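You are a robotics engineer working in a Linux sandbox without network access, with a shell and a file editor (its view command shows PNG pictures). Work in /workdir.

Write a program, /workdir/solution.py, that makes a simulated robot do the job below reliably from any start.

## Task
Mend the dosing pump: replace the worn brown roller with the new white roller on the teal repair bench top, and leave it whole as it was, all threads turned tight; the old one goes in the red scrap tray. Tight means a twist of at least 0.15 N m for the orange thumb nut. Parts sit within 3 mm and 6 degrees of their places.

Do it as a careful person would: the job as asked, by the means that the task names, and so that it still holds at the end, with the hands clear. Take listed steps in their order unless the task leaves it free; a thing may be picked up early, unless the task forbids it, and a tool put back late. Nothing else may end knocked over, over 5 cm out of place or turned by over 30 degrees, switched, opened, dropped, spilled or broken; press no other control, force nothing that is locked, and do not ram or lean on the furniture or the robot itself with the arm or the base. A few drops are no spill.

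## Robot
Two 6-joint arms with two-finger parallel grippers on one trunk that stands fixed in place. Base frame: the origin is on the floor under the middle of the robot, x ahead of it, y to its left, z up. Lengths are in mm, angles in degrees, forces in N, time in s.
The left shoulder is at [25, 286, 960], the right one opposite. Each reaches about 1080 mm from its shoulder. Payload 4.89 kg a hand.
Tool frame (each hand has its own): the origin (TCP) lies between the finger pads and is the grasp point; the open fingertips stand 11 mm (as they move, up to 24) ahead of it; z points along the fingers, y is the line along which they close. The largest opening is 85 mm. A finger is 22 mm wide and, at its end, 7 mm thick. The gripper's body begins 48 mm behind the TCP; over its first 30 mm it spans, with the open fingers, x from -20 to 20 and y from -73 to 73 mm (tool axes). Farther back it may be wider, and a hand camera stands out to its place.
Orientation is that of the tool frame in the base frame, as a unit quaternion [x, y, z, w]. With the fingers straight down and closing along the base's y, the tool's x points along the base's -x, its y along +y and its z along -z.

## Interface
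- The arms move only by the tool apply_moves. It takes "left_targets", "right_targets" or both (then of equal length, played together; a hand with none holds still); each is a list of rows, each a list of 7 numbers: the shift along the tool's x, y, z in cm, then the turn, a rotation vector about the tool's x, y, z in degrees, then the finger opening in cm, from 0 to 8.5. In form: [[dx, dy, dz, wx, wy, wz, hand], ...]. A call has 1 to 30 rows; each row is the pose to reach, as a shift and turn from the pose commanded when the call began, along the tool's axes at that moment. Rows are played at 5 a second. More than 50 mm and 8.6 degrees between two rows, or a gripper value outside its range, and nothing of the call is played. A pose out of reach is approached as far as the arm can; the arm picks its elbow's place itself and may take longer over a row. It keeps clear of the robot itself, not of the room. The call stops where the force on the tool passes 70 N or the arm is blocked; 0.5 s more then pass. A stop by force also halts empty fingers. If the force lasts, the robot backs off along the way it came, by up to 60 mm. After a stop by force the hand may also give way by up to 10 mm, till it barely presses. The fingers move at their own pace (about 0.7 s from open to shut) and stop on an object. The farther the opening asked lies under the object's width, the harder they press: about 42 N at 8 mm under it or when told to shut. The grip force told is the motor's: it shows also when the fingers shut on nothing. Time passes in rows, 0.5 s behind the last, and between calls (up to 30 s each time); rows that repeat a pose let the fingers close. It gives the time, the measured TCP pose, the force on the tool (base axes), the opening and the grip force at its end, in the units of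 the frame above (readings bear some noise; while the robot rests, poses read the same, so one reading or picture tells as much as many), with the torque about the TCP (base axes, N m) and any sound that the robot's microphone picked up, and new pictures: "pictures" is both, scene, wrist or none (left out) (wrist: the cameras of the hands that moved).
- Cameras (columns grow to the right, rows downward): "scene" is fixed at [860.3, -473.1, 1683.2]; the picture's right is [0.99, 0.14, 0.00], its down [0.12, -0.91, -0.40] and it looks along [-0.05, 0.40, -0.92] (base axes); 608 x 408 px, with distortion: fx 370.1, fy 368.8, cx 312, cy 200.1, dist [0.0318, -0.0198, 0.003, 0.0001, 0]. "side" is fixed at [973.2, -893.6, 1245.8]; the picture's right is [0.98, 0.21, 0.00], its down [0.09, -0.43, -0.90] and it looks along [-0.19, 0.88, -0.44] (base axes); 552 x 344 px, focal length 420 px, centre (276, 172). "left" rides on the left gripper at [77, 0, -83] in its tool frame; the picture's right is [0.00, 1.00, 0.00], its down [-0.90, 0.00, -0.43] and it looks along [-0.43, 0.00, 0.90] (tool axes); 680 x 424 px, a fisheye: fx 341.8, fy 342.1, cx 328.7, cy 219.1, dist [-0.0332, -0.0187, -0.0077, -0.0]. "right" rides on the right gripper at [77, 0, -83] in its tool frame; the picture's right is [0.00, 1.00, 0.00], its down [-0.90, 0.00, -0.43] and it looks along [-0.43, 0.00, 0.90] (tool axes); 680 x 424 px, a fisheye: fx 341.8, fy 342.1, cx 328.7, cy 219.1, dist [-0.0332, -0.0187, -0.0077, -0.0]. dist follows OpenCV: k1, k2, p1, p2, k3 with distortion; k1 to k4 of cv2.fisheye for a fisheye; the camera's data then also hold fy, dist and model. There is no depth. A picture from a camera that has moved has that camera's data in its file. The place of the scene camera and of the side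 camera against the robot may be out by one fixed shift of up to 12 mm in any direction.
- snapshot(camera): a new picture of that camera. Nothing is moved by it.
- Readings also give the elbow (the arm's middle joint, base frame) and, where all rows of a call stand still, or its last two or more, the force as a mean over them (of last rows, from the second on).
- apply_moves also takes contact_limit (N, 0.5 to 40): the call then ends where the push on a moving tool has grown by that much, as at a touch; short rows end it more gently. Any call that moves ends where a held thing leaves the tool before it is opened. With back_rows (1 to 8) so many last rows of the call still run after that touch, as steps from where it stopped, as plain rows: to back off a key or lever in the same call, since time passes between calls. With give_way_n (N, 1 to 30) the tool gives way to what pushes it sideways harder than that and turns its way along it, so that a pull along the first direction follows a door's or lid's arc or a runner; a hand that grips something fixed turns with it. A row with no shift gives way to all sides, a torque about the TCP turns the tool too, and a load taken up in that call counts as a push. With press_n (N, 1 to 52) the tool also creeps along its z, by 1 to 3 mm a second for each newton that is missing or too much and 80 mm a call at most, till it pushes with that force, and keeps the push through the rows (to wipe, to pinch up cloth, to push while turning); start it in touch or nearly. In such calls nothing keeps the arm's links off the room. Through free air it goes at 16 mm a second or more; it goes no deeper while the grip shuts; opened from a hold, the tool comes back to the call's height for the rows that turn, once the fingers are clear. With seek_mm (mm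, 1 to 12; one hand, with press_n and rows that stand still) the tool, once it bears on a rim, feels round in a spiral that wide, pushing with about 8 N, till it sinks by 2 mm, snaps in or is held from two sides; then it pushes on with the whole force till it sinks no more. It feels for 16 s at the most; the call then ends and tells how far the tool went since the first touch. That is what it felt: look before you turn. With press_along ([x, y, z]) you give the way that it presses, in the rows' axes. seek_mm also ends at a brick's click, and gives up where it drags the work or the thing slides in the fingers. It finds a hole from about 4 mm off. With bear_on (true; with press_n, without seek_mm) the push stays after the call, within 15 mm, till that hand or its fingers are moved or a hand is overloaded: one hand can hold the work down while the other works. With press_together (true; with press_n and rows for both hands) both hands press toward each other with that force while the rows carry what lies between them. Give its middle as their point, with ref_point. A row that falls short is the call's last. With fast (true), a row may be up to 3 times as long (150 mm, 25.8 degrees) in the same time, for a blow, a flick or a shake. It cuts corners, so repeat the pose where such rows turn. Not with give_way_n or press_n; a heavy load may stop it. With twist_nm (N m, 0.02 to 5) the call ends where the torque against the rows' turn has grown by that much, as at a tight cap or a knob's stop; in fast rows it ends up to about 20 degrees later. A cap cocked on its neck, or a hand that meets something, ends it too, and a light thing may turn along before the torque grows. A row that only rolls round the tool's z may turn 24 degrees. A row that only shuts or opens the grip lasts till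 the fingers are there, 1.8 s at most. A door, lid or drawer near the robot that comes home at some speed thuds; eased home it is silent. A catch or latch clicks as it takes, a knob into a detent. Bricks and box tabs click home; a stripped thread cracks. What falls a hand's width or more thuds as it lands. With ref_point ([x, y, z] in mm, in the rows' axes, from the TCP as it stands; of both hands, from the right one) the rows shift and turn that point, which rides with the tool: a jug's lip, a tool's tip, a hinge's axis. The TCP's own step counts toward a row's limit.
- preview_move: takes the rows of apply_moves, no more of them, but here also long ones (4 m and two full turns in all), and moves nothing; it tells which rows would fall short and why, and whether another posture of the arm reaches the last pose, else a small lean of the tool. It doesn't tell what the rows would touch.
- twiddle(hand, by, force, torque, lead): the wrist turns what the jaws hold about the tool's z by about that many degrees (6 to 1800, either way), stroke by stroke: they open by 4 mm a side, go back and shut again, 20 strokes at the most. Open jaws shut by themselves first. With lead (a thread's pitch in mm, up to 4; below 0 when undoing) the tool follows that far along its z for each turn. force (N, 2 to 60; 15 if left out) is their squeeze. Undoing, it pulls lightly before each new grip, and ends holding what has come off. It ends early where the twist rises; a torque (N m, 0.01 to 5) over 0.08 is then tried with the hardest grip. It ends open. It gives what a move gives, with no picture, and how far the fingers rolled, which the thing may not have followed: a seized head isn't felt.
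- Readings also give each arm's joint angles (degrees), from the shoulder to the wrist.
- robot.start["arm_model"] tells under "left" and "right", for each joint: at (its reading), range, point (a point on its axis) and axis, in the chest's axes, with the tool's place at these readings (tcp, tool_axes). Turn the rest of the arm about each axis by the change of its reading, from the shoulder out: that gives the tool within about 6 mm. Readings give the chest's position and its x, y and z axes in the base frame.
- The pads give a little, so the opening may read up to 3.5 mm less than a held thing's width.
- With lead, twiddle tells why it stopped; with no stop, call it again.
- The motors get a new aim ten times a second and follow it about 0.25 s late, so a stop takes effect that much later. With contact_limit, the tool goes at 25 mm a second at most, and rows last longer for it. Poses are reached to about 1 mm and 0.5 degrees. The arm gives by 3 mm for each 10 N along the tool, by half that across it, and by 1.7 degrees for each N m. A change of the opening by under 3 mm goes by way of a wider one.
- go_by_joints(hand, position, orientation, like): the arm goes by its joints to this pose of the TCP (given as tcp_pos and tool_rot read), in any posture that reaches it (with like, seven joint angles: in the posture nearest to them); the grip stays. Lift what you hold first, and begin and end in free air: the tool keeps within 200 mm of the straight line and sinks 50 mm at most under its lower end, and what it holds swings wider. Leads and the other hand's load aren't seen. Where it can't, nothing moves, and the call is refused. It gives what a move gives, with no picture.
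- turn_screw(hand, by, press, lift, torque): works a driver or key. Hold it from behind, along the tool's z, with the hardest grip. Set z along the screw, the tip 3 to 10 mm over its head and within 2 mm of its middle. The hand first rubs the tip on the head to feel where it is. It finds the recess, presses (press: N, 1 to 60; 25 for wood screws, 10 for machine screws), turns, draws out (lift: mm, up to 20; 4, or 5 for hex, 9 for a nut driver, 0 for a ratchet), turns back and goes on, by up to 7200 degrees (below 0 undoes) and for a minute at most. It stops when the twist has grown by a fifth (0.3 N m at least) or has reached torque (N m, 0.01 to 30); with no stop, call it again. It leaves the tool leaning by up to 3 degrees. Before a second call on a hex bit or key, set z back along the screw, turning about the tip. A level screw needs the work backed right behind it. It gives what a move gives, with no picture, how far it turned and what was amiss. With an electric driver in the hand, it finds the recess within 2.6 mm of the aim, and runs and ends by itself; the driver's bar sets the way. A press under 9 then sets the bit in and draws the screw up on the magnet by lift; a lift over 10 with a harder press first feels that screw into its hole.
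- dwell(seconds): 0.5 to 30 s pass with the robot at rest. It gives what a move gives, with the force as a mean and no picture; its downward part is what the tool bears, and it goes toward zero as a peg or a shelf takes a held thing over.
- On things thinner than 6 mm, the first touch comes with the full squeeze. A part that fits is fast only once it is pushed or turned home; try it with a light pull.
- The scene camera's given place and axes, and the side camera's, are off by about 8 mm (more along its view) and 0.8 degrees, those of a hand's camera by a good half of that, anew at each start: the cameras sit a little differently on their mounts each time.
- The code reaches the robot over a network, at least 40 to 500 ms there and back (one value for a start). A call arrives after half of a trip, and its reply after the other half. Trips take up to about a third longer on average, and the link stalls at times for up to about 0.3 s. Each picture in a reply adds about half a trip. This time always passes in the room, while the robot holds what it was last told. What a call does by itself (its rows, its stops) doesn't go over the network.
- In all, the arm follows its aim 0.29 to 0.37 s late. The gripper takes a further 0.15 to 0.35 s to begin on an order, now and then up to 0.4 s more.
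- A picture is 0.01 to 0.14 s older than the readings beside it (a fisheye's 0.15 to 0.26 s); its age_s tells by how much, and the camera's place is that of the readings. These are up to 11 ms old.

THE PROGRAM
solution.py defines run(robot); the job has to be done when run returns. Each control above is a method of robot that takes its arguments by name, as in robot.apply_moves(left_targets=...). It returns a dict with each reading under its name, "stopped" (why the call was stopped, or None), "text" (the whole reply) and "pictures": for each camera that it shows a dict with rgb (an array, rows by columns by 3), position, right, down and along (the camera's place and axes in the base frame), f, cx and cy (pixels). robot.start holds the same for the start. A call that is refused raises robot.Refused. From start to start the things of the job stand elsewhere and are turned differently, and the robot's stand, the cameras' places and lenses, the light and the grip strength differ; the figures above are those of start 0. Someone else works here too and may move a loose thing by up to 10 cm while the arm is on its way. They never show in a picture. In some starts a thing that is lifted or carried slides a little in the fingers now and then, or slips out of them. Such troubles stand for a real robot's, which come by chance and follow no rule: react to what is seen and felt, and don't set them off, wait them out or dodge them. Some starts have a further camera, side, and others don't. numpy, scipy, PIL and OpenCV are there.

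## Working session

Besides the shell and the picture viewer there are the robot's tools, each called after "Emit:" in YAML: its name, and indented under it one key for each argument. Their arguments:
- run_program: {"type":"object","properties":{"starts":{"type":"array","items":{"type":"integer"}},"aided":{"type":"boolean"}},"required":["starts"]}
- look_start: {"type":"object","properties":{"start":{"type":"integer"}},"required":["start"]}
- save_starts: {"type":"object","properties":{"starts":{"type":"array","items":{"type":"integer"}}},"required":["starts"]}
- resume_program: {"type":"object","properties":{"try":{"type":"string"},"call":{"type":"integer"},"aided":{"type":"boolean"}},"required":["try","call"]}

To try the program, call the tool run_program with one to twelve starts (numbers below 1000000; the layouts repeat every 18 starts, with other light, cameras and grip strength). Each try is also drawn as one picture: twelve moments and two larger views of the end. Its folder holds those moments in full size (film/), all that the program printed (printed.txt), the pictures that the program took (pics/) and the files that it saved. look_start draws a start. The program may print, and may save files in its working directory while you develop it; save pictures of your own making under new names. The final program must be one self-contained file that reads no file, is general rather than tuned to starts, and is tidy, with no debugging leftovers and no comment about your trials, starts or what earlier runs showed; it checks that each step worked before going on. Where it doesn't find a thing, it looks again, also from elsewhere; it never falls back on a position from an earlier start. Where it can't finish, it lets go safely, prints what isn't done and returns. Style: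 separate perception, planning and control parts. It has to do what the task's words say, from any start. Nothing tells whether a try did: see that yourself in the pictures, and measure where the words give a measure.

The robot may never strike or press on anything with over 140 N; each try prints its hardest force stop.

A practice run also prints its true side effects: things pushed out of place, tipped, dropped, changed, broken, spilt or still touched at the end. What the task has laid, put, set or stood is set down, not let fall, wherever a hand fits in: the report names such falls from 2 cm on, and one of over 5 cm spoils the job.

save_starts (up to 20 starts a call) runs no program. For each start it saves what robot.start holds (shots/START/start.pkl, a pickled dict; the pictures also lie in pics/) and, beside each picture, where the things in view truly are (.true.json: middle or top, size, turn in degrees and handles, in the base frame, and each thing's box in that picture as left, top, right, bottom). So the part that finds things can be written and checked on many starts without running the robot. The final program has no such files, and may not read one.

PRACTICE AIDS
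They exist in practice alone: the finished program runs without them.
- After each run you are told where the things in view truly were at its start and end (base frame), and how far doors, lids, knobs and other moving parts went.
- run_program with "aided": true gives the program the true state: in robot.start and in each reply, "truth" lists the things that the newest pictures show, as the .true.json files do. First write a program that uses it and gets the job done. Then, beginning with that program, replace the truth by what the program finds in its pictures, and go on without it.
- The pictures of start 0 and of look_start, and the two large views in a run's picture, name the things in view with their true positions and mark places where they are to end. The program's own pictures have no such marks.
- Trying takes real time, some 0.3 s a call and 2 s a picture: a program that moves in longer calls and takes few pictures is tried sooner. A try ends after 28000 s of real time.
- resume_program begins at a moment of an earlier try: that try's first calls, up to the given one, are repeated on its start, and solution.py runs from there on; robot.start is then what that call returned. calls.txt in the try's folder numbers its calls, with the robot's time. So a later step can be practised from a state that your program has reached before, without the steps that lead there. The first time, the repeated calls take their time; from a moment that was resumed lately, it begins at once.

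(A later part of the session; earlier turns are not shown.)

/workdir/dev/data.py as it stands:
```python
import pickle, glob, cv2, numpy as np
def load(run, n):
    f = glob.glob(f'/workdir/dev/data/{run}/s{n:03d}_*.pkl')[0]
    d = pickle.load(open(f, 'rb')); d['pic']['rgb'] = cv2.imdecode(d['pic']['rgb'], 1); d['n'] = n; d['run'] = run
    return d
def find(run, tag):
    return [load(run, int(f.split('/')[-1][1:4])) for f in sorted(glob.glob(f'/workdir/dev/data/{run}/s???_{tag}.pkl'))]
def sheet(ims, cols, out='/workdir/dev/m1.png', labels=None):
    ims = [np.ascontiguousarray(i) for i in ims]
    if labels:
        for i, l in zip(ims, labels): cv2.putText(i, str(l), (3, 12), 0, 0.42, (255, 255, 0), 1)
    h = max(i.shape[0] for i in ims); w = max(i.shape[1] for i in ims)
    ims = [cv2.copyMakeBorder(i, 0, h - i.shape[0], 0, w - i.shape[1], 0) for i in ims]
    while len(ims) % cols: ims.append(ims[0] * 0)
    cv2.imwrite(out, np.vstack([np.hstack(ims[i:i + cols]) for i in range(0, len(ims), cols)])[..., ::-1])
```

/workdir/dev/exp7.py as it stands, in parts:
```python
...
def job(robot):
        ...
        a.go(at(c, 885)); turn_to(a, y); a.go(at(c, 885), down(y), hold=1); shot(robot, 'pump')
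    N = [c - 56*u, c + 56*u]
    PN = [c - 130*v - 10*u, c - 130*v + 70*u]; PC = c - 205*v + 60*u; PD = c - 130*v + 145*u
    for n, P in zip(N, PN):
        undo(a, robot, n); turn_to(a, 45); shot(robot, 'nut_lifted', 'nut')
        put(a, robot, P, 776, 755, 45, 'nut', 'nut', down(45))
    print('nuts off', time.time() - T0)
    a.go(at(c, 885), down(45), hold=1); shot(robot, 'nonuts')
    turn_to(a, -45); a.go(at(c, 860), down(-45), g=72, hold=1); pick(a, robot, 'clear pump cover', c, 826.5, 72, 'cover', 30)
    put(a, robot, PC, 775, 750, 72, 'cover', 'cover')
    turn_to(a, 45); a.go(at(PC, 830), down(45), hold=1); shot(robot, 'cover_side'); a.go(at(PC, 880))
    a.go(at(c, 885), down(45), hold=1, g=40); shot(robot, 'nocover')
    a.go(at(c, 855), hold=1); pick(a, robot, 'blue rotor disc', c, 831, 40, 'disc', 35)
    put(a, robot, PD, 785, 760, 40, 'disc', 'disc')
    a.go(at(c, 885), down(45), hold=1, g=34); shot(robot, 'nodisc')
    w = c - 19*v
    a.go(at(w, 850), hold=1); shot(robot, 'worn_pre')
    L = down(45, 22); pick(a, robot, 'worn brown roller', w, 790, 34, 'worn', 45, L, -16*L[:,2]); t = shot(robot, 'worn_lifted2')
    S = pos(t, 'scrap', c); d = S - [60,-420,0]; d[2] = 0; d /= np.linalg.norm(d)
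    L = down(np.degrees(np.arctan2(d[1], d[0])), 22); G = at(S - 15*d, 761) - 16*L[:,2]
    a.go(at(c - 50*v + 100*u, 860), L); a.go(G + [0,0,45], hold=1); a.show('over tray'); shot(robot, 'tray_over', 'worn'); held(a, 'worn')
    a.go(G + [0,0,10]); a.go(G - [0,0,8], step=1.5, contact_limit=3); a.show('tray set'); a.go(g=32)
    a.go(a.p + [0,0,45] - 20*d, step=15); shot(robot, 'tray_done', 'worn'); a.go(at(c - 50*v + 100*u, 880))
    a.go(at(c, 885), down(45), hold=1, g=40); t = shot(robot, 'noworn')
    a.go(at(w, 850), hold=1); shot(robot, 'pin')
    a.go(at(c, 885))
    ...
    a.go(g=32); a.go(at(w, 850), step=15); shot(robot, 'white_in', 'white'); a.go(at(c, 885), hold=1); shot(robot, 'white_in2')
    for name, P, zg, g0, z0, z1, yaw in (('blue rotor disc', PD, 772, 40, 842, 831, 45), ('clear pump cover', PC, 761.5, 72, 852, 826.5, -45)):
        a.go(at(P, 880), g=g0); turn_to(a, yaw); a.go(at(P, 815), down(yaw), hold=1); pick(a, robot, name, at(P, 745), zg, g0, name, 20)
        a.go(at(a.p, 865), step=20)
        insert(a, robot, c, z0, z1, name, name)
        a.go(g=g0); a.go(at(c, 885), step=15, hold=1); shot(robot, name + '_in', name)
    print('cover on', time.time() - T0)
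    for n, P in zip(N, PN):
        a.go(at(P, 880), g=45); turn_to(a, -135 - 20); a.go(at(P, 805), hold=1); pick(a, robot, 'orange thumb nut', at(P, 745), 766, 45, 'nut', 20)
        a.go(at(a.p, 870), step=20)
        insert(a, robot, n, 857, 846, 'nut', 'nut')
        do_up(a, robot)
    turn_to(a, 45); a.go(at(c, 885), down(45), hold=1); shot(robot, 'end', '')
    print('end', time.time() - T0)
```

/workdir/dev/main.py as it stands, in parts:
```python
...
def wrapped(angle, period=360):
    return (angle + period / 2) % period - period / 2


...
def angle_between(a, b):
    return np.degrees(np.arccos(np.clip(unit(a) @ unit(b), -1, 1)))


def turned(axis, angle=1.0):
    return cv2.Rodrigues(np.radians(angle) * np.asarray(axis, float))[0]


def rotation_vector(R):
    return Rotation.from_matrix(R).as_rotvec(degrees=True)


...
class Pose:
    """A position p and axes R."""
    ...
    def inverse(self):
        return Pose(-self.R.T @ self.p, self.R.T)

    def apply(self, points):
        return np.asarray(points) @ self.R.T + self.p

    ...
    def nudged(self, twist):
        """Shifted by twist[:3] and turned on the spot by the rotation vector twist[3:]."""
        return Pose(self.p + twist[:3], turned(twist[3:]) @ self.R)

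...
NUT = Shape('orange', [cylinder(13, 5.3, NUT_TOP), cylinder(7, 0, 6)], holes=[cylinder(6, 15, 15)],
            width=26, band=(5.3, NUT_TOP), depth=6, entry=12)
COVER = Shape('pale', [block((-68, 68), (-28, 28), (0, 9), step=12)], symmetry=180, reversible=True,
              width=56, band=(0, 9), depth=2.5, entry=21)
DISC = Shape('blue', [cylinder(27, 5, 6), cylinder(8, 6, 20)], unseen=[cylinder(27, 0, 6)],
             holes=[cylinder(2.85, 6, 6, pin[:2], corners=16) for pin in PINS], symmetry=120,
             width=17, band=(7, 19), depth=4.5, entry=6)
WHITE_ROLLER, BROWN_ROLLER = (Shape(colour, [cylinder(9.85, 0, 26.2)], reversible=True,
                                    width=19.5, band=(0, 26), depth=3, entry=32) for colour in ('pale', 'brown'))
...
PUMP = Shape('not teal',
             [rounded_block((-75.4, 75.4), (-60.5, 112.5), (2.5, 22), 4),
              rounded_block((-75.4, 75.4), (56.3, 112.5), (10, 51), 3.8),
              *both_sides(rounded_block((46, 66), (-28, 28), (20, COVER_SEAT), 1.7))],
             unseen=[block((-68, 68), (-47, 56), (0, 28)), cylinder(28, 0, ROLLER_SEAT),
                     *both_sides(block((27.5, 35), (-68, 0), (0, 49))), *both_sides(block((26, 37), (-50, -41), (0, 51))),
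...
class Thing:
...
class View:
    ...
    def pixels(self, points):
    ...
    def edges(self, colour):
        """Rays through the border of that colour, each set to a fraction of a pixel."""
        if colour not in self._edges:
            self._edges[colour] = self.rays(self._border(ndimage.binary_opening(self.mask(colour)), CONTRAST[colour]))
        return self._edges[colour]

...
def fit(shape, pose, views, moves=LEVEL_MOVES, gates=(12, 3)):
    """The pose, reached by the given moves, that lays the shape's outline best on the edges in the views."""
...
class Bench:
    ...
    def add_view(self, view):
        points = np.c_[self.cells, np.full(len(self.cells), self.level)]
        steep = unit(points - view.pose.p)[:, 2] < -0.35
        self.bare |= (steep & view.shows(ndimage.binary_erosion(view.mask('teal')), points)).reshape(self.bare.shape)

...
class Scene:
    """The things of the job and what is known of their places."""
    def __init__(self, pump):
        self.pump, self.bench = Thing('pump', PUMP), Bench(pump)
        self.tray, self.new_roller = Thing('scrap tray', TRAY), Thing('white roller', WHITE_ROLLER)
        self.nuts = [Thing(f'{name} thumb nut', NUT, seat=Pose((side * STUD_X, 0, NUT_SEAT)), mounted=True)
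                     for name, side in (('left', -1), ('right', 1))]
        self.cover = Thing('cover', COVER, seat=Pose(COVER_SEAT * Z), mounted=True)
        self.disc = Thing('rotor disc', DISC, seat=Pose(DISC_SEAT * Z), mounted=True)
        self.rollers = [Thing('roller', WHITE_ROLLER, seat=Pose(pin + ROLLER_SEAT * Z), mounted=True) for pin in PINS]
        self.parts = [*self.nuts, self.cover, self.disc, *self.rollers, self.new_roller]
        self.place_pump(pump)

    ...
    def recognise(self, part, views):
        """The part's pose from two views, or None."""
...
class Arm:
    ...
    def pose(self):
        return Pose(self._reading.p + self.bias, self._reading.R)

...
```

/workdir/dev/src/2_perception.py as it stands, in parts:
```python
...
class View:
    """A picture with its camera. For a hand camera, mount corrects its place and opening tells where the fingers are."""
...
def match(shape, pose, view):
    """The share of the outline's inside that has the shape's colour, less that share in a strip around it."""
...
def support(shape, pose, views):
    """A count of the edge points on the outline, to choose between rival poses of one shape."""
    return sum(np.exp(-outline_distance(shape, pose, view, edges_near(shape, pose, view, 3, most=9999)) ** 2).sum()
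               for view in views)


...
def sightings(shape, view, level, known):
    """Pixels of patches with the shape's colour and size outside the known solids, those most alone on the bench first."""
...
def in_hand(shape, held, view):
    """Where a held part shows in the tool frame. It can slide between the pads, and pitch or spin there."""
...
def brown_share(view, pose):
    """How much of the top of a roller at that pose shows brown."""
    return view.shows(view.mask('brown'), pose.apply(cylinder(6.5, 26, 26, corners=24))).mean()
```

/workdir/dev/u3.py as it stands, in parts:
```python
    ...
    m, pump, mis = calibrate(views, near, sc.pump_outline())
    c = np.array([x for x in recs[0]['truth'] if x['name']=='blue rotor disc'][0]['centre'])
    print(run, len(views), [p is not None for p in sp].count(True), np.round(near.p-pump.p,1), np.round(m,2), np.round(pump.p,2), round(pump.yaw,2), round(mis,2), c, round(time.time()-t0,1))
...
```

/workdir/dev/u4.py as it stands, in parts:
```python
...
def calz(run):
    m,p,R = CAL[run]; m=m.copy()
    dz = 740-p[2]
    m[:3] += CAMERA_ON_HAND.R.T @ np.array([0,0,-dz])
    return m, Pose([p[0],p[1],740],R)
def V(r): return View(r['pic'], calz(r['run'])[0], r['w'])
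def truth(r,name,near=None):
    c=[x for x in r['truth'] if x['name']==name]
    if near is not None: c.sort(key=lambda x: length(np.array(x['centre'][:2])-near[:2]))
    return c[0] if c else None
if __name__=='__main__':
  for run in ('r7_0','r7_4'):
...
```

```bash
cd /workdir/dev; cat > u5.py <<'EOF'
from u4 import *
rng=np.random.default_rng(0)
NAMES={'nut':('orange thumb nut',NUT,7.0),'cover':('clear pump cover',COVER,4.5),'clear':('clear pump cover',COVER,4.5),'disc':('blue rotor disc',DISC,10),'blue':('blue rotor disc',DISC,10),'white':('white roller',WHITE_ROLLER,13),'worn':('worn brown roller',BROWN_ROLLER,13),'tray':('worn brown roller',BROWN_ROLLER,13)}
for run in ('r7_0','r7_4'):
    m,pump = calz(run)
    for n in range(6,102):
        r = load(run,n); key=r['tag'].replace('_',' ').split()[0]
        if key not in NAMES: continue
        name,shape,h = NAMES[key]
        x = truth(r,name,r['p'])
        if x is None: continue
        c=np.array(x['centre'])
        if c[2]-h>745.5: continue
        v=V(r); pose=Pose(c-h*Z, turned(Z,x['yaw'])); pose.p[2]=740 if key!='tray' else 744
        g=pose.nudged(np.r_[rng.normal(0,1.5,2),0,0,0,rng.normal(0,2)])
        t0=time.time(); new=fit(shape,g,[v]); 
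        print(run,n,r['tag'],np.round(r['p']-c).tolist(),'w',r['w'],'d',np.round(new.p-pose.p,1)[:2],round(wrapped(new.yaw-pose.yaw,shape.symmetry or 1e-3),2),'sup',round(support(shape,new,[v])),'match',round(match(shape,new,v),2),round(time.time()-t0,2), len(sightings(shape,v,740,[pump.apply(s) for s in PUMP.bulk])))
EOF
python u5.py
```

```text
r7_0 8 nut_parked30 [1.0, 1.0, 47.0] w 45.4 d [-0.3  0.7] 0.0 sup 233 match 0.99 0.08 1
r7_0 9 nut_parked70 [0.0, 1.0, 86.0] w 45.4 d [-0.7  0.4] 0.0 sup 189 match 1.0 0.14 1
r7_0 12 nut_parked30 [0.0, 1.0, 47.0] w 45.2 d [-0.5  0.1] 0.0 sup 238 match 1.0 0.19 2
r7_0 13 nut_parked70 [-0.0, 1.0, 88.0] w 45.2 d [-0.3  0.4] -0.0 sup 180 match 1.0 0.14 2
r7_0 21 cover_parked30 [0.0, -0.0, 47.0] w 72.5 d [0.  0.6] 0.15 sup 460 match 0.96 0.12 2
r7_0 22 cover_parked70 [-1.0, -0.0, 88.0] w 72.5 d [0.5 0.7] 0.18 sup 571 match 0.95 0.1 3
r7_0 23 cover_side [-0.0, -1.0, 86.0] w 72.5 d [-0.   0.1] 0.09 sup 532 match 0.96 0.09 2
r7_0 31 disc_parked30 [-0.0, -0.0, 52.0] w 40.6 d [-0.4 -0.5] 0.38 sup 239 match 0.95 0.18 1
r7_0 32 disc_parked70 [0.0, -0.0, 91.0] w 40.6 d [-0.1 -0.6] 0.18 sup 279 match 0.97 0.11 1
r7_0 42 tray_done [-26.0, -4.0, 64.0] w 32.9 d [-0.9 -0.2] -0.0 sup 99 match 0.91 0.13 4
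r7_0 45 white_pre [0.0, 1.0, 60.0] w 39.5 d [ 0.4 -0.2] -0.0 sup 142 match 0.98 0.14 2
r7_0 46 white_pre1 [1.0, 2.0, 44.0] w 39.5 d [-0.1 -0.2] 0.0 sup 172 match 1.0 0.09 2
r7_0 47 white_pre2 [-0.0, 0.0, 21.0] w 39.5 d [-0.1 -0.3] 0.0 sup 201 match 1.0 0.11 1
r7_0 48 white_grip [-0.0, 0.0, 21.0] w 19.3 d [-0.6  0.3] -0.0 sup 93 match 1.0 0.08 1
r7_0 54 blue rotor disc_pre [-0.0, 1.0, 65.0] w 40.4 d [-0.  -0.4] 0.12 sup 278 match 0.95 0.14 1
r7_0 55 blue rotor disc_pre1 [-1.0, 0.0, 48.0] w 40.4 d [ 0.2 -0.6] -0.13 sup 253 match 0.94 0.14 1
r7_0 56 blue rotor disc_pre2 [-0.0, -1.0, 23.0] w 40.4 d [ 0.  -0.2] 0.31 sup 193 match 0.8 0.13 1
r7_0 57 blue rotor disc_grip [-0.0, -1.0, 23.0] w 18.1 d [0.  0.1] 0.22 sup 155 match 0.83 0.2 0
r7_0 62 clear pump cover_pre [-0.0, 0.0, 70.0] w 72.4 d [0.2 0.4] 0.2 sup 531 match 0.95 0.08 2
r7_0 63 clear pump cover_pre1 [-0.0, 0.0, 41.0] w 72.4 d [-0.   0.4] 0.18 sup 589 match 0.96 0.07 2
r7_0 64 clear pump cover_pre2 [0.0, 0.0, 17.0] w 72.4 d [0.1 0.3] 0.17 sup 588 match 0.97 0.09 2
r7_0 65 clear pump cover_grip [1.0, -1.0, 16.0] w 56.2 d [0.1 0.1] 0.15 sup 490 match 0.97 0.07 2
r7_0 71 nut_pre [1.0, 1.0, 58.0] w 45.2 d [0.1 1. ] 0.0 sup 219 match 1.0 0.19 2
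r7_0 72 nut_pre1 [-0.0, -1.0, 44.0] w 45.2 d [-0.   0.8] -0.0 sup 242 match 1.0 0.12 2
r7_0 73 nut_pre2 [-1.0, 0.0, 19.0] w 45.2 d [0.4 0.8] -0.0 sup 266 match 1.0 0.14 2
r7_0 74 nut_grip [-1.0, -1.0, 18.0] w 26.0 d [ 0.4 -0.1] 0.0 sup 195 match 0.99 0.16 2
r7_0 86 nut_pre [10.0, 0.0, 58.0] w 45.0 d [-0.6  0.9] 0.0 sup 211 match 1.0 0.14 1
r7_0 87 nut_pre1 [10.0, -0.0, 44.0] w 45.0 d [-0.2  0.7] 0.0 sup 233 match 1.0 0.19 1
r7_0 88 nut_pre2 [0.0, -1.0, 19.0] w 45.0 d [0.  0.8] 0.0 sup 257 match 1.0 0.13 1
r7_0 89 nut_grip [0.0, 0.0, 18.0] w 25.6 d [0.7 0.6] 0.0 sup 191 match 0.98 0.16 1
r7_4 8 nut_parked30 [-0.0, 0.0, 49.0] w 45.0 d [-0.4  0.2] 0.0 sup 216 match 1.0 0.14 1
r7_4 9 nut_parked70 [-1.0, 0.0, 89.0] w 45.0 d [-0.4  0. ] -0.0 sup 174 match 1.0 0.15 1
r7_4 12 nut_parked30 [-1.0, -0.0, 48.0] w 46.0 d [-0.8  0. ] 0.0 sup 218 match 1.0 0.14 2
r7_4 13 nut_parked70 [-2.0, -0.0, 88.0] w 46.0 d [-0.5  0.1] 0.0 sup 181 match 1.0 0.17 2
r7_4 21 cover_parked30 [-0.0, -0.0, 47.0] w 72.6 d [-0.5 -0.4] 0.48 sup 565 match 0.97 0.12 2
r7_4 22 cover_parked70 [-0.0, -1.0, 88.0] w 72.6 d [-0.4 -0.3] 0.5 sup 495 match 0.96 0.1 2
r7_4 23 cover_side [-1.0, -0.0, 86.0] w 72.6 d [-0.5 -0.8] 0.56 sup 489 match 0.97 0.12 2
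r7_4 31 disc_parked30 [-0.0, -0.0, 52.0] w 40.6 d [-0.7 -0.6] 0.54 sup 280 match 0.97 0.13 1
r7_4 32 disc_parked70 [0.0, -0.0, 93.0] w 40.6 d [-0.9 -0.6] 1.17 sup 265 match 0.98 0.12 1
r7_4 42 tray_done [-26.0, -1.0, 64.0] w 32.0 d [-0.1 -0.2] -0.0 sup 81 match 0.96 0.13 4
r7_4 45 white_pre [1.0, 1.0, 62.0] w 39.9 d [-0.4 -0.1] -0.0 sup 136 match 0.97 0.12 2
r7_4 46 white_pre1 [1.0, 1.0, 46.0] w 39.9 d [-0.5 -0.4] -0.0 sup 156 match 0.99 0.11 2
r7_4 47 white_pre2 [0.0, 0.0, 21.0] w 39.9 d [-0.4 -0.1] 0.0 sup 189 match 0.99 0.14 3
r7_4 48 white_grip [0.0, 0.0, 21.0] w 18.8 d [-0.4 -0.2] 0.0 sup 84 match 1.0 0.11 3
r7_4 54 blue rotor disc_pre [0.0, -1.0, 64.0] w 39.9 d [-0.6 -0.6] 0.71 sup 304 match 0.97 0.13 1
r7_4 55 blue rotor disc_pre1 [1.0, -0.0, 47.0] w 39.9 d [-0.8 -0.3] 0.4 sup 283 match 0.95 0.09 1
r7_4 56 blue rotor disc_pre2 [0.0, 0.0, 22.0] w 39.9 d [-1.  -0.2] 0.55 sup 195 match 0.93 0.14 1
r7_4 57 blue rotor disc_grip [0.0, 0.0, 22.0] w 18.1 d [-1.3 -0.4] 0.7 sup 126 match 0.95 0.22 1
r7_4 62 clear pump cover_pre [-0.0, -1.0, 71.0] w 72.3 d [-0.8 -0.1] 0.48 sup 521 match 0.96 0.12 2
r7_4 63 clear pump cover_pre1 [0.0, 0.0, 42.0] w 72.3 d [-0.5 -0.3] 0.48 sup 571 match 0.97 0.11 2
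r7_4 64 clear pump cover_pre2 [0.0, 0.0, 18.0] w 72.3 d [-0.5 -0.2] 0.52 sup 566 match 0.96 0.13 2
r7_4 65 clear pump cover_grip [0.0, 0.0, 17.0] w 56.1 d [0.  0.3] 0.7 sup 473 match 0.96 0.1 2
r7_4 70 nut_pre [0.0, -1.0, 58.0] w 45.9 d [0.2 0.6] 0.0 sup 205 match 1.0 0.11 2
r7_4 71 nut_pre1 [0.0, 0.0, 45.0] w 45.9 d [0.2 0.6] -0.0 sup 228 match 1.0 0.16 2
r7_4 72 nut_pre2 [0.0, 0.0, 19.0] w 45.9 d [-0.2  0.6] -0.0 sup 240 match 1.0 0.18 2
r7_4 73 nut_grip [0.0, 0.0, 18.0] w 25.4 d [-0.1  0.4] 0.0 sup 179 match 0.99 0.18 2
r7_4 85 nut_pre [2.0, -2.0, 61.0] w 44.6 d [-0.4  0.8] -0.0 sup 207 match 1.0 0.16 1
r7_4 86 nut_pre1 [2.0, -0.0, 46.0] w 44.6 d [-0.3  0.7] 0.0 sup 222 match 1.0 0.24 1
r7_4 87 nut_pre2 [-1.0, 0.0, 19.0] w 44.6 d [-0.6  0.8] -0.0 sup 247 match 1.0 0.16 1
r7_4 88 nut_grip [-1.0, 0.0, 18.0] w 24.8 d [-0.7  0.6] 0.0 sup 178 match 1.0 0.12 1
```

```bash
cd /workdir/dev; cat > u6.py <<'EOF'
from u4 import *
from u5 import NAMES
EOF
sed -i 's/^for run in/if __name__=="__main__":\n for run in/; s/^    /     /' u5.py 2>/dev/null; python - <<'EOF'
s=open('/workdir/dev/u5.py').read()
print(s[s.index('if __name'):][:300])
EOF
cat >> u6.py <<'EOF'
def tool(r): return View(r['pic']).tool
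for run in ('r7_0','r7_4','r8_1','r8_2','r8_3','r8_5','r8_6','r8_7'):
    m,pump = calz(run); held=None
    import glob
    N=len(glob.glob(f'data/{run}/s*.pkl'))
    for n in range(6,min(N,102 if run[1]=='7' else 13)+1):
        r = load(run,n); key=r['tag'].replace('_',' ').split()[0]
        if key not in NAMES: continue
        name,shape,h = NAMES[key]
        x = truth(r,name,r['p'])
        if abs(r['w']-shape.width)>3: held=None; continue
        if x is None: continue
        c=np.array(x['centre']); v=V(r)
        if r['tag'].endswith('grip') or held is None:
            pose=Pose(c-h*Z, turned(Z,x['yaw']))
            if c[2]-h<745.5: pose.p[2]=740; pose=fit(shape,pose,[v])
            held=v.tool.inverse()*pose; held.p[1]-=held.apply(np.mean(shape.band)*Z)[1]
        h2,score=in_hand(shape,held,v); ch=held.inverse()*h2
        print(run,n,r['tag'],'held',np.round(held.p,1),'chg',np.round(h2.p-held.p,1),np.round(rotation_vector(h2.R@held.R.T),1),'score',round(score,2),'truth',np.round(v.tool.inverse().apply(c)-held.apply(h*Z),1),x['tilt'])
EOF
python u6.py
```

```text
if __name__=="__main__":
 for run in ('r7_0','r7_4'):
     m,pump = calz(run)
     for n in range(6,102):
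         r = load(run,n); key=r['tag'].replace('_',' ').split()[0]
         if key not in NAMES: continue
         name,shape,h = NAMES[key]
         x = truth(r,name,r['p'])
         if x is No
r7_0 6 nut_lifted held [ 0.7  0.  24.3] chg [-0.8  0.   1.4] [-0.  -0.1  0.2] score 0.98 truth [-0.  -0.1 -0. ] 0
r7_0 7 nut_held held [ 0.7  0.  24.3] chg [-0.2  0.  -1.3] [ 0.  -0.2 -0.1] score 0.99 truth [-0.  -0.5 -1.5] 0
r7_0 10 nut_lifted held [ 1.3  0.  23.7] chg [-0.6  0.   0.7] [-0.  -1.4  0.1] score 0.99 truth [ 0.   0.2 -0. ] 0
r7_0 11 nut_held held [ 1.3  0.  23.7] chg [-0.2  0.   0.6] [ 0.  -0.3 -0.2] score 1.0 truth [-0.7 -0.4  0.5] 0
r7_0 18 cover_grip held [-0.7  0.  20.5] chg [-1.1 -0.5 -1. ] [ 0.   2.6 -1. ] score 0.37 truth [-0.  -0.4  0. ] 0
r7_0 19 cover_lifted held [-0.7  0.  20.5] chg [-1.8 -1.  -2.5] [ 0.   4.5 -1.7] score 0.48 truth [ 0.1 -0.1  0. ] 0
r7_0 20 cover_held held [-0.7  0.  20.5] chg [0.4 0.  0.8] [ 0.  -0.1 -0.1] score 0.97 truth [ 0.3 -0.6  0.5] 0
r7_0 28 disc_grip held [ 0.5 -0.  31.4] chg [ 0.3 -0.1  1.7] [ 0.  -3.3  0.8] score 0.97 truth [ 0.  -0.1 -0. ] 0
r7_0 29 disc_lifted held [ 0.5 -0.  31.4] chg [ 0.5 -0.1  1.6] [-0.  -2.5 -0.7] score 0.99 truth [ 0.2 -0.2  0.3] 0
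r7_0 30 disc_held held [ 0.5 -0.  31.4] chg [ 0.1 -0.   2. ] [-0.  -3.3 -1.7] score 0.97 truth [-0.7  0.  -0.1] 0
r7_0 38 worn_grip held [ 6.3 -0.  30.9] chg [0.1 0.  0.8] [-0.  -0.8 -0. ] score 0.71 truth [ 0.  -0.4  0. ] 0
r7_0 39 worn_lifted held [ 6.3 -0.  30.9] chg [-0.4 -0.   2. ] [-0.1  0.8 -0.2] score 0.82 truth [ 0.5  0.4 -0.2] 0
r7_0 40 worn_lifted2 held [ 6.3 -0.  30.9] chg [-0.4 -0.   2. ] [-0.1  0.7 -0.1] score 0.82 truth [ 0.5  0.4 -0.2] 0
r7_0 41 tray_over held [ 6.3 -0.  30.9] chg [0.1 0.  1.3] [-0.   0.1 -0.1] score 0.87 truth [ 0.2  0.1 -0.3] 0
r7_0 48 white_grip held [ 0.4  0.  33. ] chg [ 0.1 -0.  -0.1] [ 0. -0. -0.] score 1.0 truth [-0.2 -0.7  0. ] 0
r7_0 49 white_lifted held [ 0.4  0.  33. ] chg [ 0. -0. -0.] [ 0.  -0.  -0.1] score 0.99 truth [-0.2 -0.7  0.2] 0
r7_0 50 white_over held [ 0.4  0.  33. ] chg [-0.1  0.  -0.2] [-0. -0.  0.] score 0.05 truth [-0.5 -0.2  0.5] 0
r7_0 51 white_touch held [ 0.4  0.  33. ] chg [ 0.4 -0.  -0.4] [-0.   0.7  0.1] score 0.48 truth [-0.7  0.1 -0. ] 0
r7_0 57 blue rotor disc_grip held [-0.5  0.  32.1] chg [-0.4  0.1  0.7] [ 0.   0.5 -0.3] score 0.8 truth [ 0.1 -0.1  0. ] 0
r7_0 58 blue rotor disc_lifted held [-0.5  0.  32.1] chg [-0.1  0.1  1.7] [ 0.  -3.2 -1.2] score 0.97 truth [ 0.   0.1 -0.5] 0
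r7_0 59 blue rotor disc_over held [-0.5  0.  32.1] chg [ 0.3 -0.   1.1] [ 0.  -2.9 -0.5] score 0.97 truth [-0.3 -0.5 -0.5] 0
r7_0 60 blue rotor disc_touch held [-0.5  0.  32.1] chg [ 0.3 -0.   0.9] [-0.  -2.7  0.2] score 0.96 truth [-0.3 -0.  -0.5] 0
r7_0 65 clear pump cover_grip held [ 0.9 -0.  20.7] chg [-0.1  0.   0.6] [ 0.  -0.1  0. ] score 0.97 truth [-0.  -0.1 -0.5] 0
r7_0 66 clear pump cover_lifted held [ 0.9 -0.  20.7] chg [-0.  -0.   0.7] [ 0.  -0.1  0.1] score 0.97 truth [ 0.4  0.  -0.1] 0
r7_0 67 clear pump cover_over held [ 0.9 -0.  20.7] chg [-2.5 -1.2 -3. ] [-0.   4.9 -1.5] score 0.52 truth [-0.1 -0.2 -0. ] 0
r7_0 68 clear pump cover_touch held [ 0.9 -0.  20.7] chg [-0.7  0.   0.7] [0.  0.2 0. ] score 0.41 truth [ 0.   0.1 -0. ] 0
r7_0 69 clear pump cover_seek held [ 0.9 -0.  20.7] chg [-1.1 -0.5 -1. ] [-0.   2.1 -0.7] score 0.36 truth [-0.4 -0.5 -0.1] 0
r7_0 74 nut_grip held [ 0.8 -0.  25.1] chg [-0.1  0.1  0.1] [-0.  -0.2 -0.1] score 0.99 truth [-0.3 -0.2 -1. ] 1
r7_0 75 nut_lifted held [ 0.8 -0.  25.1] chg [-0.4  0.1  0.4] [ 0.  -0.4  0. ] score 1.0 truth [-0.3  0.  -0.7] 1
r7_0 76 nut_over held [ 0.8 -0.  25.1] chg [-0.6  0.1  0.7] [-0.  -0.3 -0. ] score 1.0 truth [ 0.1  0.5 -0.9] 1
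r7_0 77 nut_touch held [ 0.8 -0.  25.1] chg [-0.6  0.   0.7] [ 0.  -0.3  0. ] score 1.0 truth [-1.   0.1 -0.6] 0
r7_0 89 nut_grip held [ 0.  -0.  25.5] chg [ 0.   0.1 -0.1] [ 0.  -0.3 -0. ] score 0.99 truth [-0.8  0.3 -1. ] 1
r7_0 90 nut_lifted held [ 0.  -0.  25.5] chg [-0.3  0.1  0.3] [-0.  -0.5  0.1] score 0.98 truth [-0.7  0.3 -0.4] 1
r7_0 91 nut_over held [ 0.  -0.  25.5] chg [-0.7  0.1  0.7] [ 0.  -0.7 -0. ] score 0.99 truth [-0.5 -0.3 -1.1] 1
r7_0 92 nut_touch held [ 0.  -0.  25.5] chg [-0.4  0.   0.7] [-0.  -0.3  0. ] score 1.0 truth [-1.1  0.3 -0.5] 0
r7_4 6 nut_lifted held [-0.5  0.  24.3] chg [0.1 0.  1.7] [-0.  -0.2  0.1] score 1.0 truth [-0.  -0.1 -0. ] 0
r7_4 7 nut_held held [-0.5  0.  24.3] chg [ 0.4 -0.   1.2] [-0.  -0.5  0.1] score 1.0 truth [ 0.6 -0.1 -0. ] 0
r7_4 10 nut_lifted held [-1.1  0.  23.8] chg [-0.1  0.1  0.7] [-0.  -0.6  0. ] score 1.0 truth [-0. -0.  0.] 0
r7_4 11 nut_held held [-1.1  0.  23.8] chg [0.2 0.  0.4] [-0.  -0.4  0.1] score 1.0 truth [ 0.1 -0.1  0.1] 0
r7_4 18 cover_grip held [-0.1  0.  20.6] chg [ 0.8 -0.3 -2. ] [ 0.   1.9 -1.4] score 0.43 truth [ 0.  -0.5  0. ] 0
r7_4 19 cover_lifted held [-0.1  0.  20.6] chg [ 0.2 -0.7 -2.8] [ 0.   3.  -1.4] score 0.57 truth [ 0.1 -0.6 -0.5] 0
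r7_4 20 cover_held held [-0.1  0.  20.6] chg [ 0.1 -0.   0.6] [ 0.  -0.1 -0.5] score 0.97 truth [0.  0.2 0. ] 0
r7_4 28 disc_grip held [-0.2 -0.  31.6] chg [0.5 0.  1.7] [-0.  -3.3 -0.2] score 0.96 truth [ 0.  -0.2  0. ] 0
r7_4 29 disc_lifted held [-0.2 -0.  31.6] chg [ 0.7 -0.1  1.6] [ 0.  -2.7  0. ] score 0.98 truth [ 0.  -0.4 -0.5] 0
r7_4 30 disc_held held [-0.2 -0.  31.6] chg [ 0.4 -0.   2. ] [-0.  -3.4 -0.8] score 0.97 truth [-0.1  0.1  0.3] 0
r7_4 38 worn_grip held [ 6.  -0.1 30.8] chg [-0.2 -0.1  1.1] [ 0.  -0.3  0. ] score 0.9 truth [-0.  -0.4  0. ] 0
r7_4 39 worn_lifted held [ 6.  -0.1 30.8] chg [-0.7 -0.1  2.2] [0.  0.8 0. ] score 0.93 truth [ 0.1 -0.5 -0.1] 0
r7_4 40 worn_lifted2 held [ 6.  -0.1 30.8] chg [-0.7 -0.2  2.2] [0.  0.6 0.1] score 0.92 truth [ 0.1 -0.6 -0.2] 0
r7_4 41 tray_over held [ 6.  -0.1 30.8] chg [-0.  -0.1  1.4] [0.  0.7 0. ] score 0.95 truth [ 0.1 -0.6  0.3] 0
r7_4 48 white_grip held [ 0.6  0.  33.1] chg [ 0.3 -0.  -0.3] [-0.   0.4  0. ] score 1.0 truth [-0.4 -0.2 -0. ] 0
r7_4 49 white_lifted held [ 0.6  0.  33.1] chg [ 0.1 -0.1 -0.1] [-0.   0.2  0. ] score 0.97 truth [-0.3 -0.7  0.2] 0
r7_4 50 white_over held [ 0.6  0.  33.1] chg [-0.   0.  -0.2] [ 0.   0.1 -0. ] score 0.39 truth [-0.6 -0.3 -0.6] 0
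r7_4 51 white_touch held [ 0.6  0.  33.1] chg [ 0.6  0.  -0.6] [ 0.  1. -0.] score 0.61 truth [-0.  -0.6 -0.2] 0
r7_4 57 blue rotor disc_grip held [ 1.3  0.  31.3] chg [-0.8  0.1  1.7] [ 0.  -2.8 -0.6] score 0.97 truth [-1.2 -0.7 -0. ] 0
r7_4 58 blue rotor disc_lifted held [ 1.3  0.  31.3] chg [-0.8  0.1  1.9] [ 0.  -3.2 -0.2] score 0.97 truth [-1.2 -0.4 -0.2] 0
r7_4 59 blue rotor disc_over held [ 1.3  0.  31.3] chg [-0.5  0.   1.2] [-0.  -2.9  0.5] score 0.97 truth [-0.7 -0.7 -0.2] 0
r7_4 60 blue rotor disc_touch held [ 1.3  0.  31.3] chg [-0.6  0.   1.4] [ 0.  -2.9 -0.2] score 0.97 truth [-0.8 -0.6  0. ] 0
r7_4 65 clear pump cover_grip held [ 0.1 -0.  20.6] chg [-0.1 -0.   0.8] [-0.  -0.1  0. ] score 0.97 truth [-0.2 -0.2 -0.5] 0
r7_4 66 clear pump cover_lifted held [ 0.1 -0.  20.6] chg [-0.1  0.   0.8] [-0.  -0.2  0. ] score 0.97 truth [-0.2  0.1  0.7] 0
r7_4 67 clear pump cover_over held [ 0.1 -0.  20.6] chg [-0.5 -0.   0.5] [ 0.   0.3 -0.1] score 0.49 truth [-0.4  0.4 -0. ] 0
r7_4 68 clear pump cover_touch held [ 0.1 -0.  20.6] chg [ 0.5 -0.7 -1.8] [ 0.   2.  -0.5] score 0.42 truth [ 0.3 -0.5  0.2] 0
r7_4 73 nut_grip held [-0.   0.  24.8] chg [-0.  -0.1  0.1] [ 0.   0.5 -0. ] score 0.99 truth [-0.1  0.3 -1. ] 1
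r7_4 74 nut_lifted held [-0.   0.  24.8] chg [-0.1 -0.1  0.3] [-0.   0.5  0. ] score 1.0 truth [ 0.1  0.5 -0.5] 1
r7_4 75 nut_over held [-0.   0.  24.8] chg [-0.3 -0.1  0.5] [-0.   0.6  0.1] score 1.0 truth [ 0.   0.3 -0.8] 1
r7_4 76 nut_touch held [-0.   0.  24.8] chg [-0.4 -0.   0.2] [-0.   0.3  0.1] score 1.0 truth [-0.2  0.7 -0.7] 0
r7_4 88 nut_grip held [ 0.5 -0.  25. ] chg [ 0.2 -0.  -0.3] [-0.   0.1  0.1] score 1.0 truth [ 0.4  0.8 -1. ] 0
r7_4 89 nut_lifted held [ 0.5 -0.  25. ] chg [-0.1 -0.   0. ] [-0.  -0.1  0. ] score 1.0 truth [ 0.3  0.9 -0.6] 0
r7_4 90 nut_over held [ 0.5 -0.  25. ] chg [-0. -0.  0.] [ 0.  -0.2 -0.1] score 1.0 truth [ 0.  -0.1 -1.3] 0
r7_4 91 nut_touch held [ 0.5 -0.  25. ] chg [-0. -0.  0.] [-0.  -0.1  0. ] score 1.0 truth [ 0.4 -0.  -0.4] 0
r7_4 92 nut_seek held [ 0.5 -0.  25. ] chg [-0.   0.  -0.4] [-0.  -0.3  0.2] score 1.0 truth [ 0.2  0.3 -1.4] 0
r8_1 8 white_grip held [ 8.3  0.  31.9] chg [-0.1 -0.1  0.2] [0.  0.5 0. ] score 0.87 truth [-0.9 -0.3  0.4] 0
r8_1 9 white_up held [ 8.3  0.  31.9] chg [-0.3 -0.1  0.4] [-0.   0.4 -0. ] score 0.88 truth [-0.9 -0.5  0.9] 0
r8_1 10 white_across held [ 8.3  0.  31.9] chg [2.1 0.8 2.3] [ 0.  -0.1  0. ] score 0.14 truth [-1.1 -0.7  0.1] 0
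r8_1 11 white_down held [ 8.3  0.  31.9] chg [-0.2 -0.1  0.1] [ 0.  -0.2  0. ] score 0.58 truth [-1.6 -0.8 -0.1] 0
r8_2 8 white_grip held [ 0.   0.  33.7] chg [ 0.5  0.1 -0.4] [ 0.   0.7 -0. ] score 0.95 truth [ 0.9 -0.2  0. ] 0
r8_2 9 white_up held [ 0.   0.  33.7] chg [ 0.5  0.1 -0.5] [ 0.   0.5 -0. ] score 0.89 truth [ 0.7 -0.7 -0.1] 0
r8_2 10 white_across held [ 0.   0.  33.7] chg [ 2.4  0.  -3.8] [ 0.   2.4 -0. ] score 0.65 truth [ 0.2  0.3 -0. ] 0
r8_2 11 white_down held [ 0.   0.  33.7] chg [ 0.5  0.1 -0.5] [ 0.   0.6 -0. ] score 0.87 truth [ 0.8 -0.5 -0.9] 0
r8_3 8 white_grip held [-0.6 -0.  32.5] chg [ 0.1  0.  -0.1] [0.  0.1 0. ] score 0.94 truth [-0.7  0.5  0. ] 0
r8_3 9 white_up held [-0.6 -0.  32.5] chg [ 0.1 -0.  -0.1] [-0.   0.1 -0.1] score 0.91 truth [-0.5  0.3  0. ] 0
r8_3 10 white_across held [-0.6 -0.  32.5] chg [ 0.5 -0.1 -0.6] [0.  0.8 0.1] score 0.62 truth [-1.6 -0.   0. ] 0
r8_3 11 white_down held [-0.6 -0.  32.5] chg [ 0.2 -0.  -0.2] [-0.   0.2 -0. ] score 0.94 truth [-1.1  0.3  0.5] 0
r8_5 8 white_grip held [ 0.9  0.  32.3] chg [ 0.4 -0.  -0.4] [ 0.   0.5 -0. ] score 0.93 truth [ 0.  -0.7  0. ] 0
r8_5 9 white_up held [ 0.9  0.  32.3] chg [ 0.3 -0.1 -0.3] [ 0.   0.4 -0.1] score 0.89 truth [ 0.1 -0.  -0.5] 0
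r8_5 10 white_across held [ 0.9  0.  32.3] chg [ 3.6 -0.1 -6.5] [-0.  4.  0.] score 0.66 truth [ 0.4 -0.7  0.2] 0
r8_5 11 white_down held [ 0.9  0.  32.3] chg [ 0.4 -0.  -0.3] [ 0.   0.5 -0. ] score 0.93 truth [ 0.3 -0.1 -0.5] 0
r8_6 8 white_grip held [ 0.7 -0.  32.9] chg [ 0.4 -0.  -0.3] [-0.   0.6  0. ] score 0.95 truth [ 0.5 -0.4  0. ] 1
r8_6 9 white_up held [ 0.7 -0.  32.9] chg [ 0.3 -0.1 -0.2] [-0.   0.5  0.1] score 0.87 truth [ 0.8  0.5 -0.5] 0
r8_6 10 white_across held [ 0.7 -0.  32.9] chg [ 2.8 -0.3 -4.8] [ 0.   3.2 -0. ] score 0.65 truth [ 0.2 -0.1 -0.3] 0
r8_6 11 white_down held [ 0.7 -0.  32.9] chg [ 0.4 -0.  -0.3] [-0.   0.5  0.1] score 0.93 truth [ 0.3  0.3 -0.2] 0
r8_7 8 white_grip held [ 2.5  0.5 42.2] chg [ 0.4  0.4 -0.6] [0.  0.  0.1] score 0.96 truth [-0.2 -0.1  0. ] 0
r8_7 9 white_up held [ 2.5  0.5 42.2] chg [ 0.4  0.4 -0.6] [ 0.  -0.1  0.1] score 0.91 truth [ 0.6 -0.1  0.4] 2
r8_7 10 white_across held [ 2.5  0.5 42.2] chg [ 0.4  0.4 -0.7] [0.  0.2 0.1] score 0.81 truth [0.1 0.7 0.2] 2
r8_7 11 white_down held [ 2.5  0.5 42.2] chg [ 0.4  0.4 -0.6] [ 0.  -0.   0.1] score 0.92 truth [-0.2 -0.1  0.1] 2
```

```bash
cd /workdir/dev; cat > vis.py <<'EOF'
from main import *
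def overlay(view, items, centre=None, half=110, zoom=3, edges=None):
    im = np.clip(view.rgb,0,255).astype(np.uint8)
    h,w = im.shape[:2]
    if centre is None: centre = view.pixels(items[0][1].apply(items[0][0].middle))[0]
    x0,y0 = int(np.clip(centre[0]-half,0,w-2*half)), int(np.clip(centre[1]-half,0,max(h-2*half,0)))
    big = cv2.resize(im[y0:y0+2*half, x0:x0+2*half], None, fx=zoom, fy=zoom, interpolation=cv2.INTER_CUBIC)
    to = lambda p: np.round(((p-[x0,y0])+0.5)*zoom-0.5).astype(np.int32)
    for it in items:
        shape,pose=it[:2]; col=it[2] if len(it)>2 else (255,0,255)
        for s in [*shape.solids,*shape.holes]:
            cv2.polylines(big,[cv2.convexHull(to(view.pixels(pose.apply(s))))],True,col,1)
    if edges:
        for p in to(view.pixels(view.pose.apply(view.edges(edges)*100))): cv2.circle(big,tuple(int(a) for a in p),1,(255,255,0),-1)
    return big[::-1,::-1]
EOF
cat > u7.py <<'EOF'
from u4 import *
from vis import overlay
ims=[]
for run,n in (('r7_0',57),('r7_0',58),('r7_0',59),('r7_4',57),('r7_4',58),('r7_4',31)):
    r=load(run,n); v=V(r); x=truth(r,'blue rotor disc'); c=np.array(x['centre'])
    pose=fit(DISC,Pose(c-10*Z,turned(Z,x['yaw'])),[v])
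    ims.append(overlay(v,[(DISC,pose)],half=105,zoom=2,edges='blue'))
sheet(ims,3)
EOF
python u7.py
```

```text
(no output)
```

View /workdir/dev/m1.png

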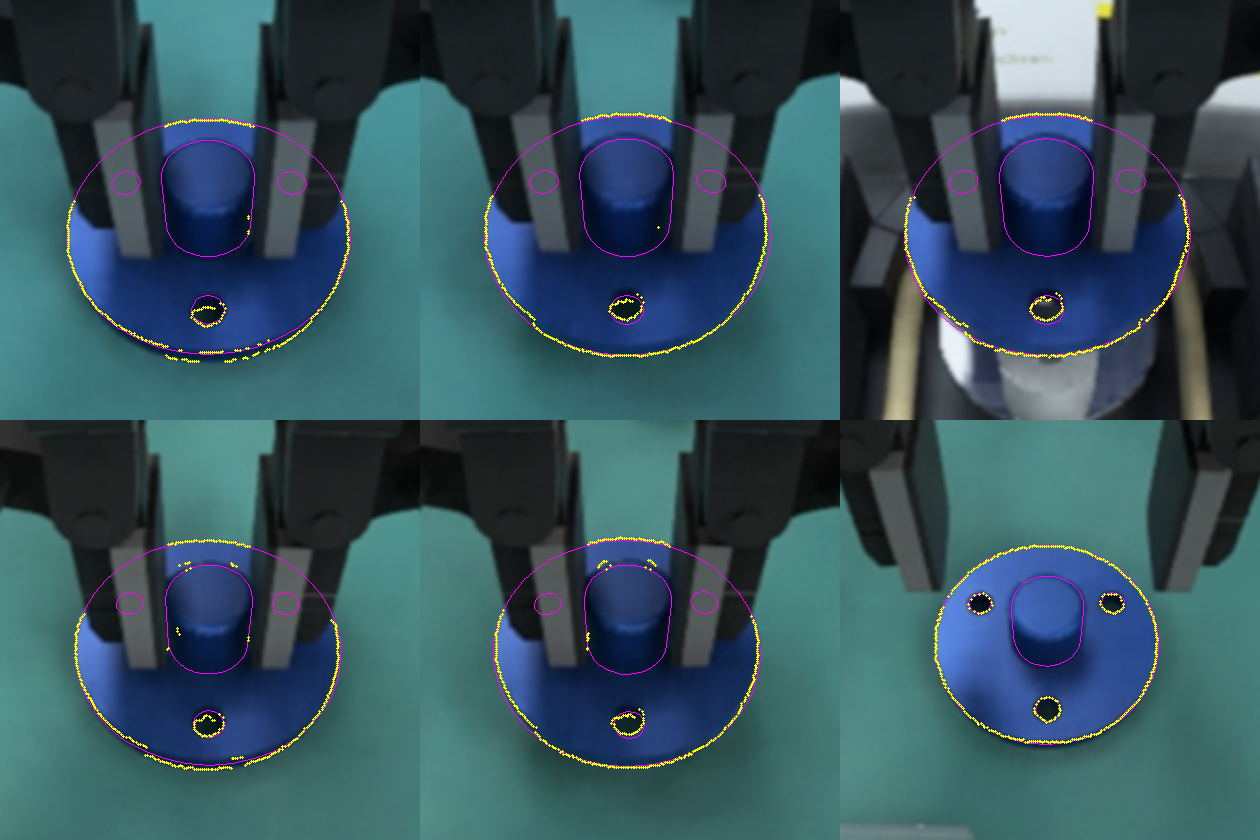

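```bash
cd /workdir/dev; ls data/r7_15 | tail -8; cat > u8.py <<'EOF'
from u4 import *
from vis import overlay
ims=[]
def test(run,ns,shape,name):
    m,pump=calz(run); rs=[load(run,n) for n in ns]; vs=[V(r) for r in rs]
    sc=Scene(pump)
    for v in vs: sc.bench.add_view(v)
    part={NUT:sc.nuts[0],DISC:sc.disc,COVER:sc.cover,WHITE_ROLLER:sc.new_roller}.get(shape) or Thing('x',shape)
    part.pose=None; part.mounted=False
    t0=time.time(); pose=sc.recognise(part,vs)
    x=truth(rs[0],name,rs[0]['p'])
    print(run,ns,name,[len(sc.sightings(part,v)) for v in vs],'angle',round(angle_between(*[v.pose.p-x['centre'] for v in vs])), x['centre'],x['yaw'],x['tilt'],'->',pose and (np.round(pose.apply(shape.middle),1),round(pose.yaw,1),round(pose.tilt,1),[round(match(shape,pose,v),2) for v in vs]),round(time.time()-t0,1))
    if pose: ims.extend(overlay(v,[(shape,pose)],half=105,zoom=1.5,edges=shape.colour) for v in vs)
test('r8_9',(12,13),WHITE_ROLLER,'white roller')
test('r7_0',(22,23),COVER,'clear pump cover')
test('r7_0',(13,71),NUT,'orange thumb nut') 
test('r7_0',(9,71),NUT,'orange thumb nut') 
test('r7_0',(32,23),DISC,'blue rotor disc')
test('r7_0',(2,4),DISC,'blue rotor disc')
for run in ('r7_0','r7_4','r7_15','r7_5'):
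    for r in find(run,'nodisc'):
        m,pump=calz(run); sc=Scene(pump); v=V(r)
        print(run,[round(brown_share(v,x.pose),2) for x in sc.rollers])
sheet(ims,4)
EOF
python u8.py
```

```text
s049_white_lifted.pkl
s050_white_over.pkl
s051_white_touch.pkl
s052_white_in.pkl
s053_white_in2.pkl
s054_blue_rotor_disc_pre.pkl
s055_lost.pkl
s056_lost2.pkl
r8_9 (12, 13) white roller [4, 2] angle 34 [847.0, -30.0, 750.0] -64.0 90 -> (array([847.2, -30.9, 750.2]), np.float64(66.2), np.float64(87.3), [np.float64(0.96), np.float64(0.96)]) 1.4
r7_0 (22, 23) clear pump cover [3, 2] angle 34 [784.0, -338.0, 744.0] -45.0 0 -> None 0.3
r7_0 (13, 71) orange thumb nut [2, 2] angle 54 [843.0, -293.0, 747.0] 18.0 0 -> (array([ 785.9, -235.1,  747. ]), np.float64(0.9), np.float64(0.0), [np.float64(1.0), np.float64(1.0)]) 3.3
r7_0 (9, 71) orange thumb nut [2, 2] angle 52 [786.0, -236.0, 747.0] 10.0 0 -> (array([ 785.8, -235.1,  747. ]), np.float64(0.8), np.float64(0.0), [np.float64(0.97), np.float64(1.0)]) 3.3
r7_0 (32, 23) blue rotor disc [1, 0] angle 29 [896.0, -346.0, 750.0] -45.0 0 -> None 0.1
r7_0 (2, 4) blue rotor disc [2, 1] angle 36 [886.0, -151.0, 809.0] -45.0 0 -> None 0.1
r7_0 [np.float64(1.0), np.float64(0.0), np.float64(0.0)]
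r7_4 [np.float64(1.0), np.float64(0.0), np.float64(0.0)]
r7_15 [np.float64(1.0), np.float64(0.0), np.float64(0.0)]
r7_5 [np.float64(1.0), np.float64(0.0), np.float64(0.0)]
```

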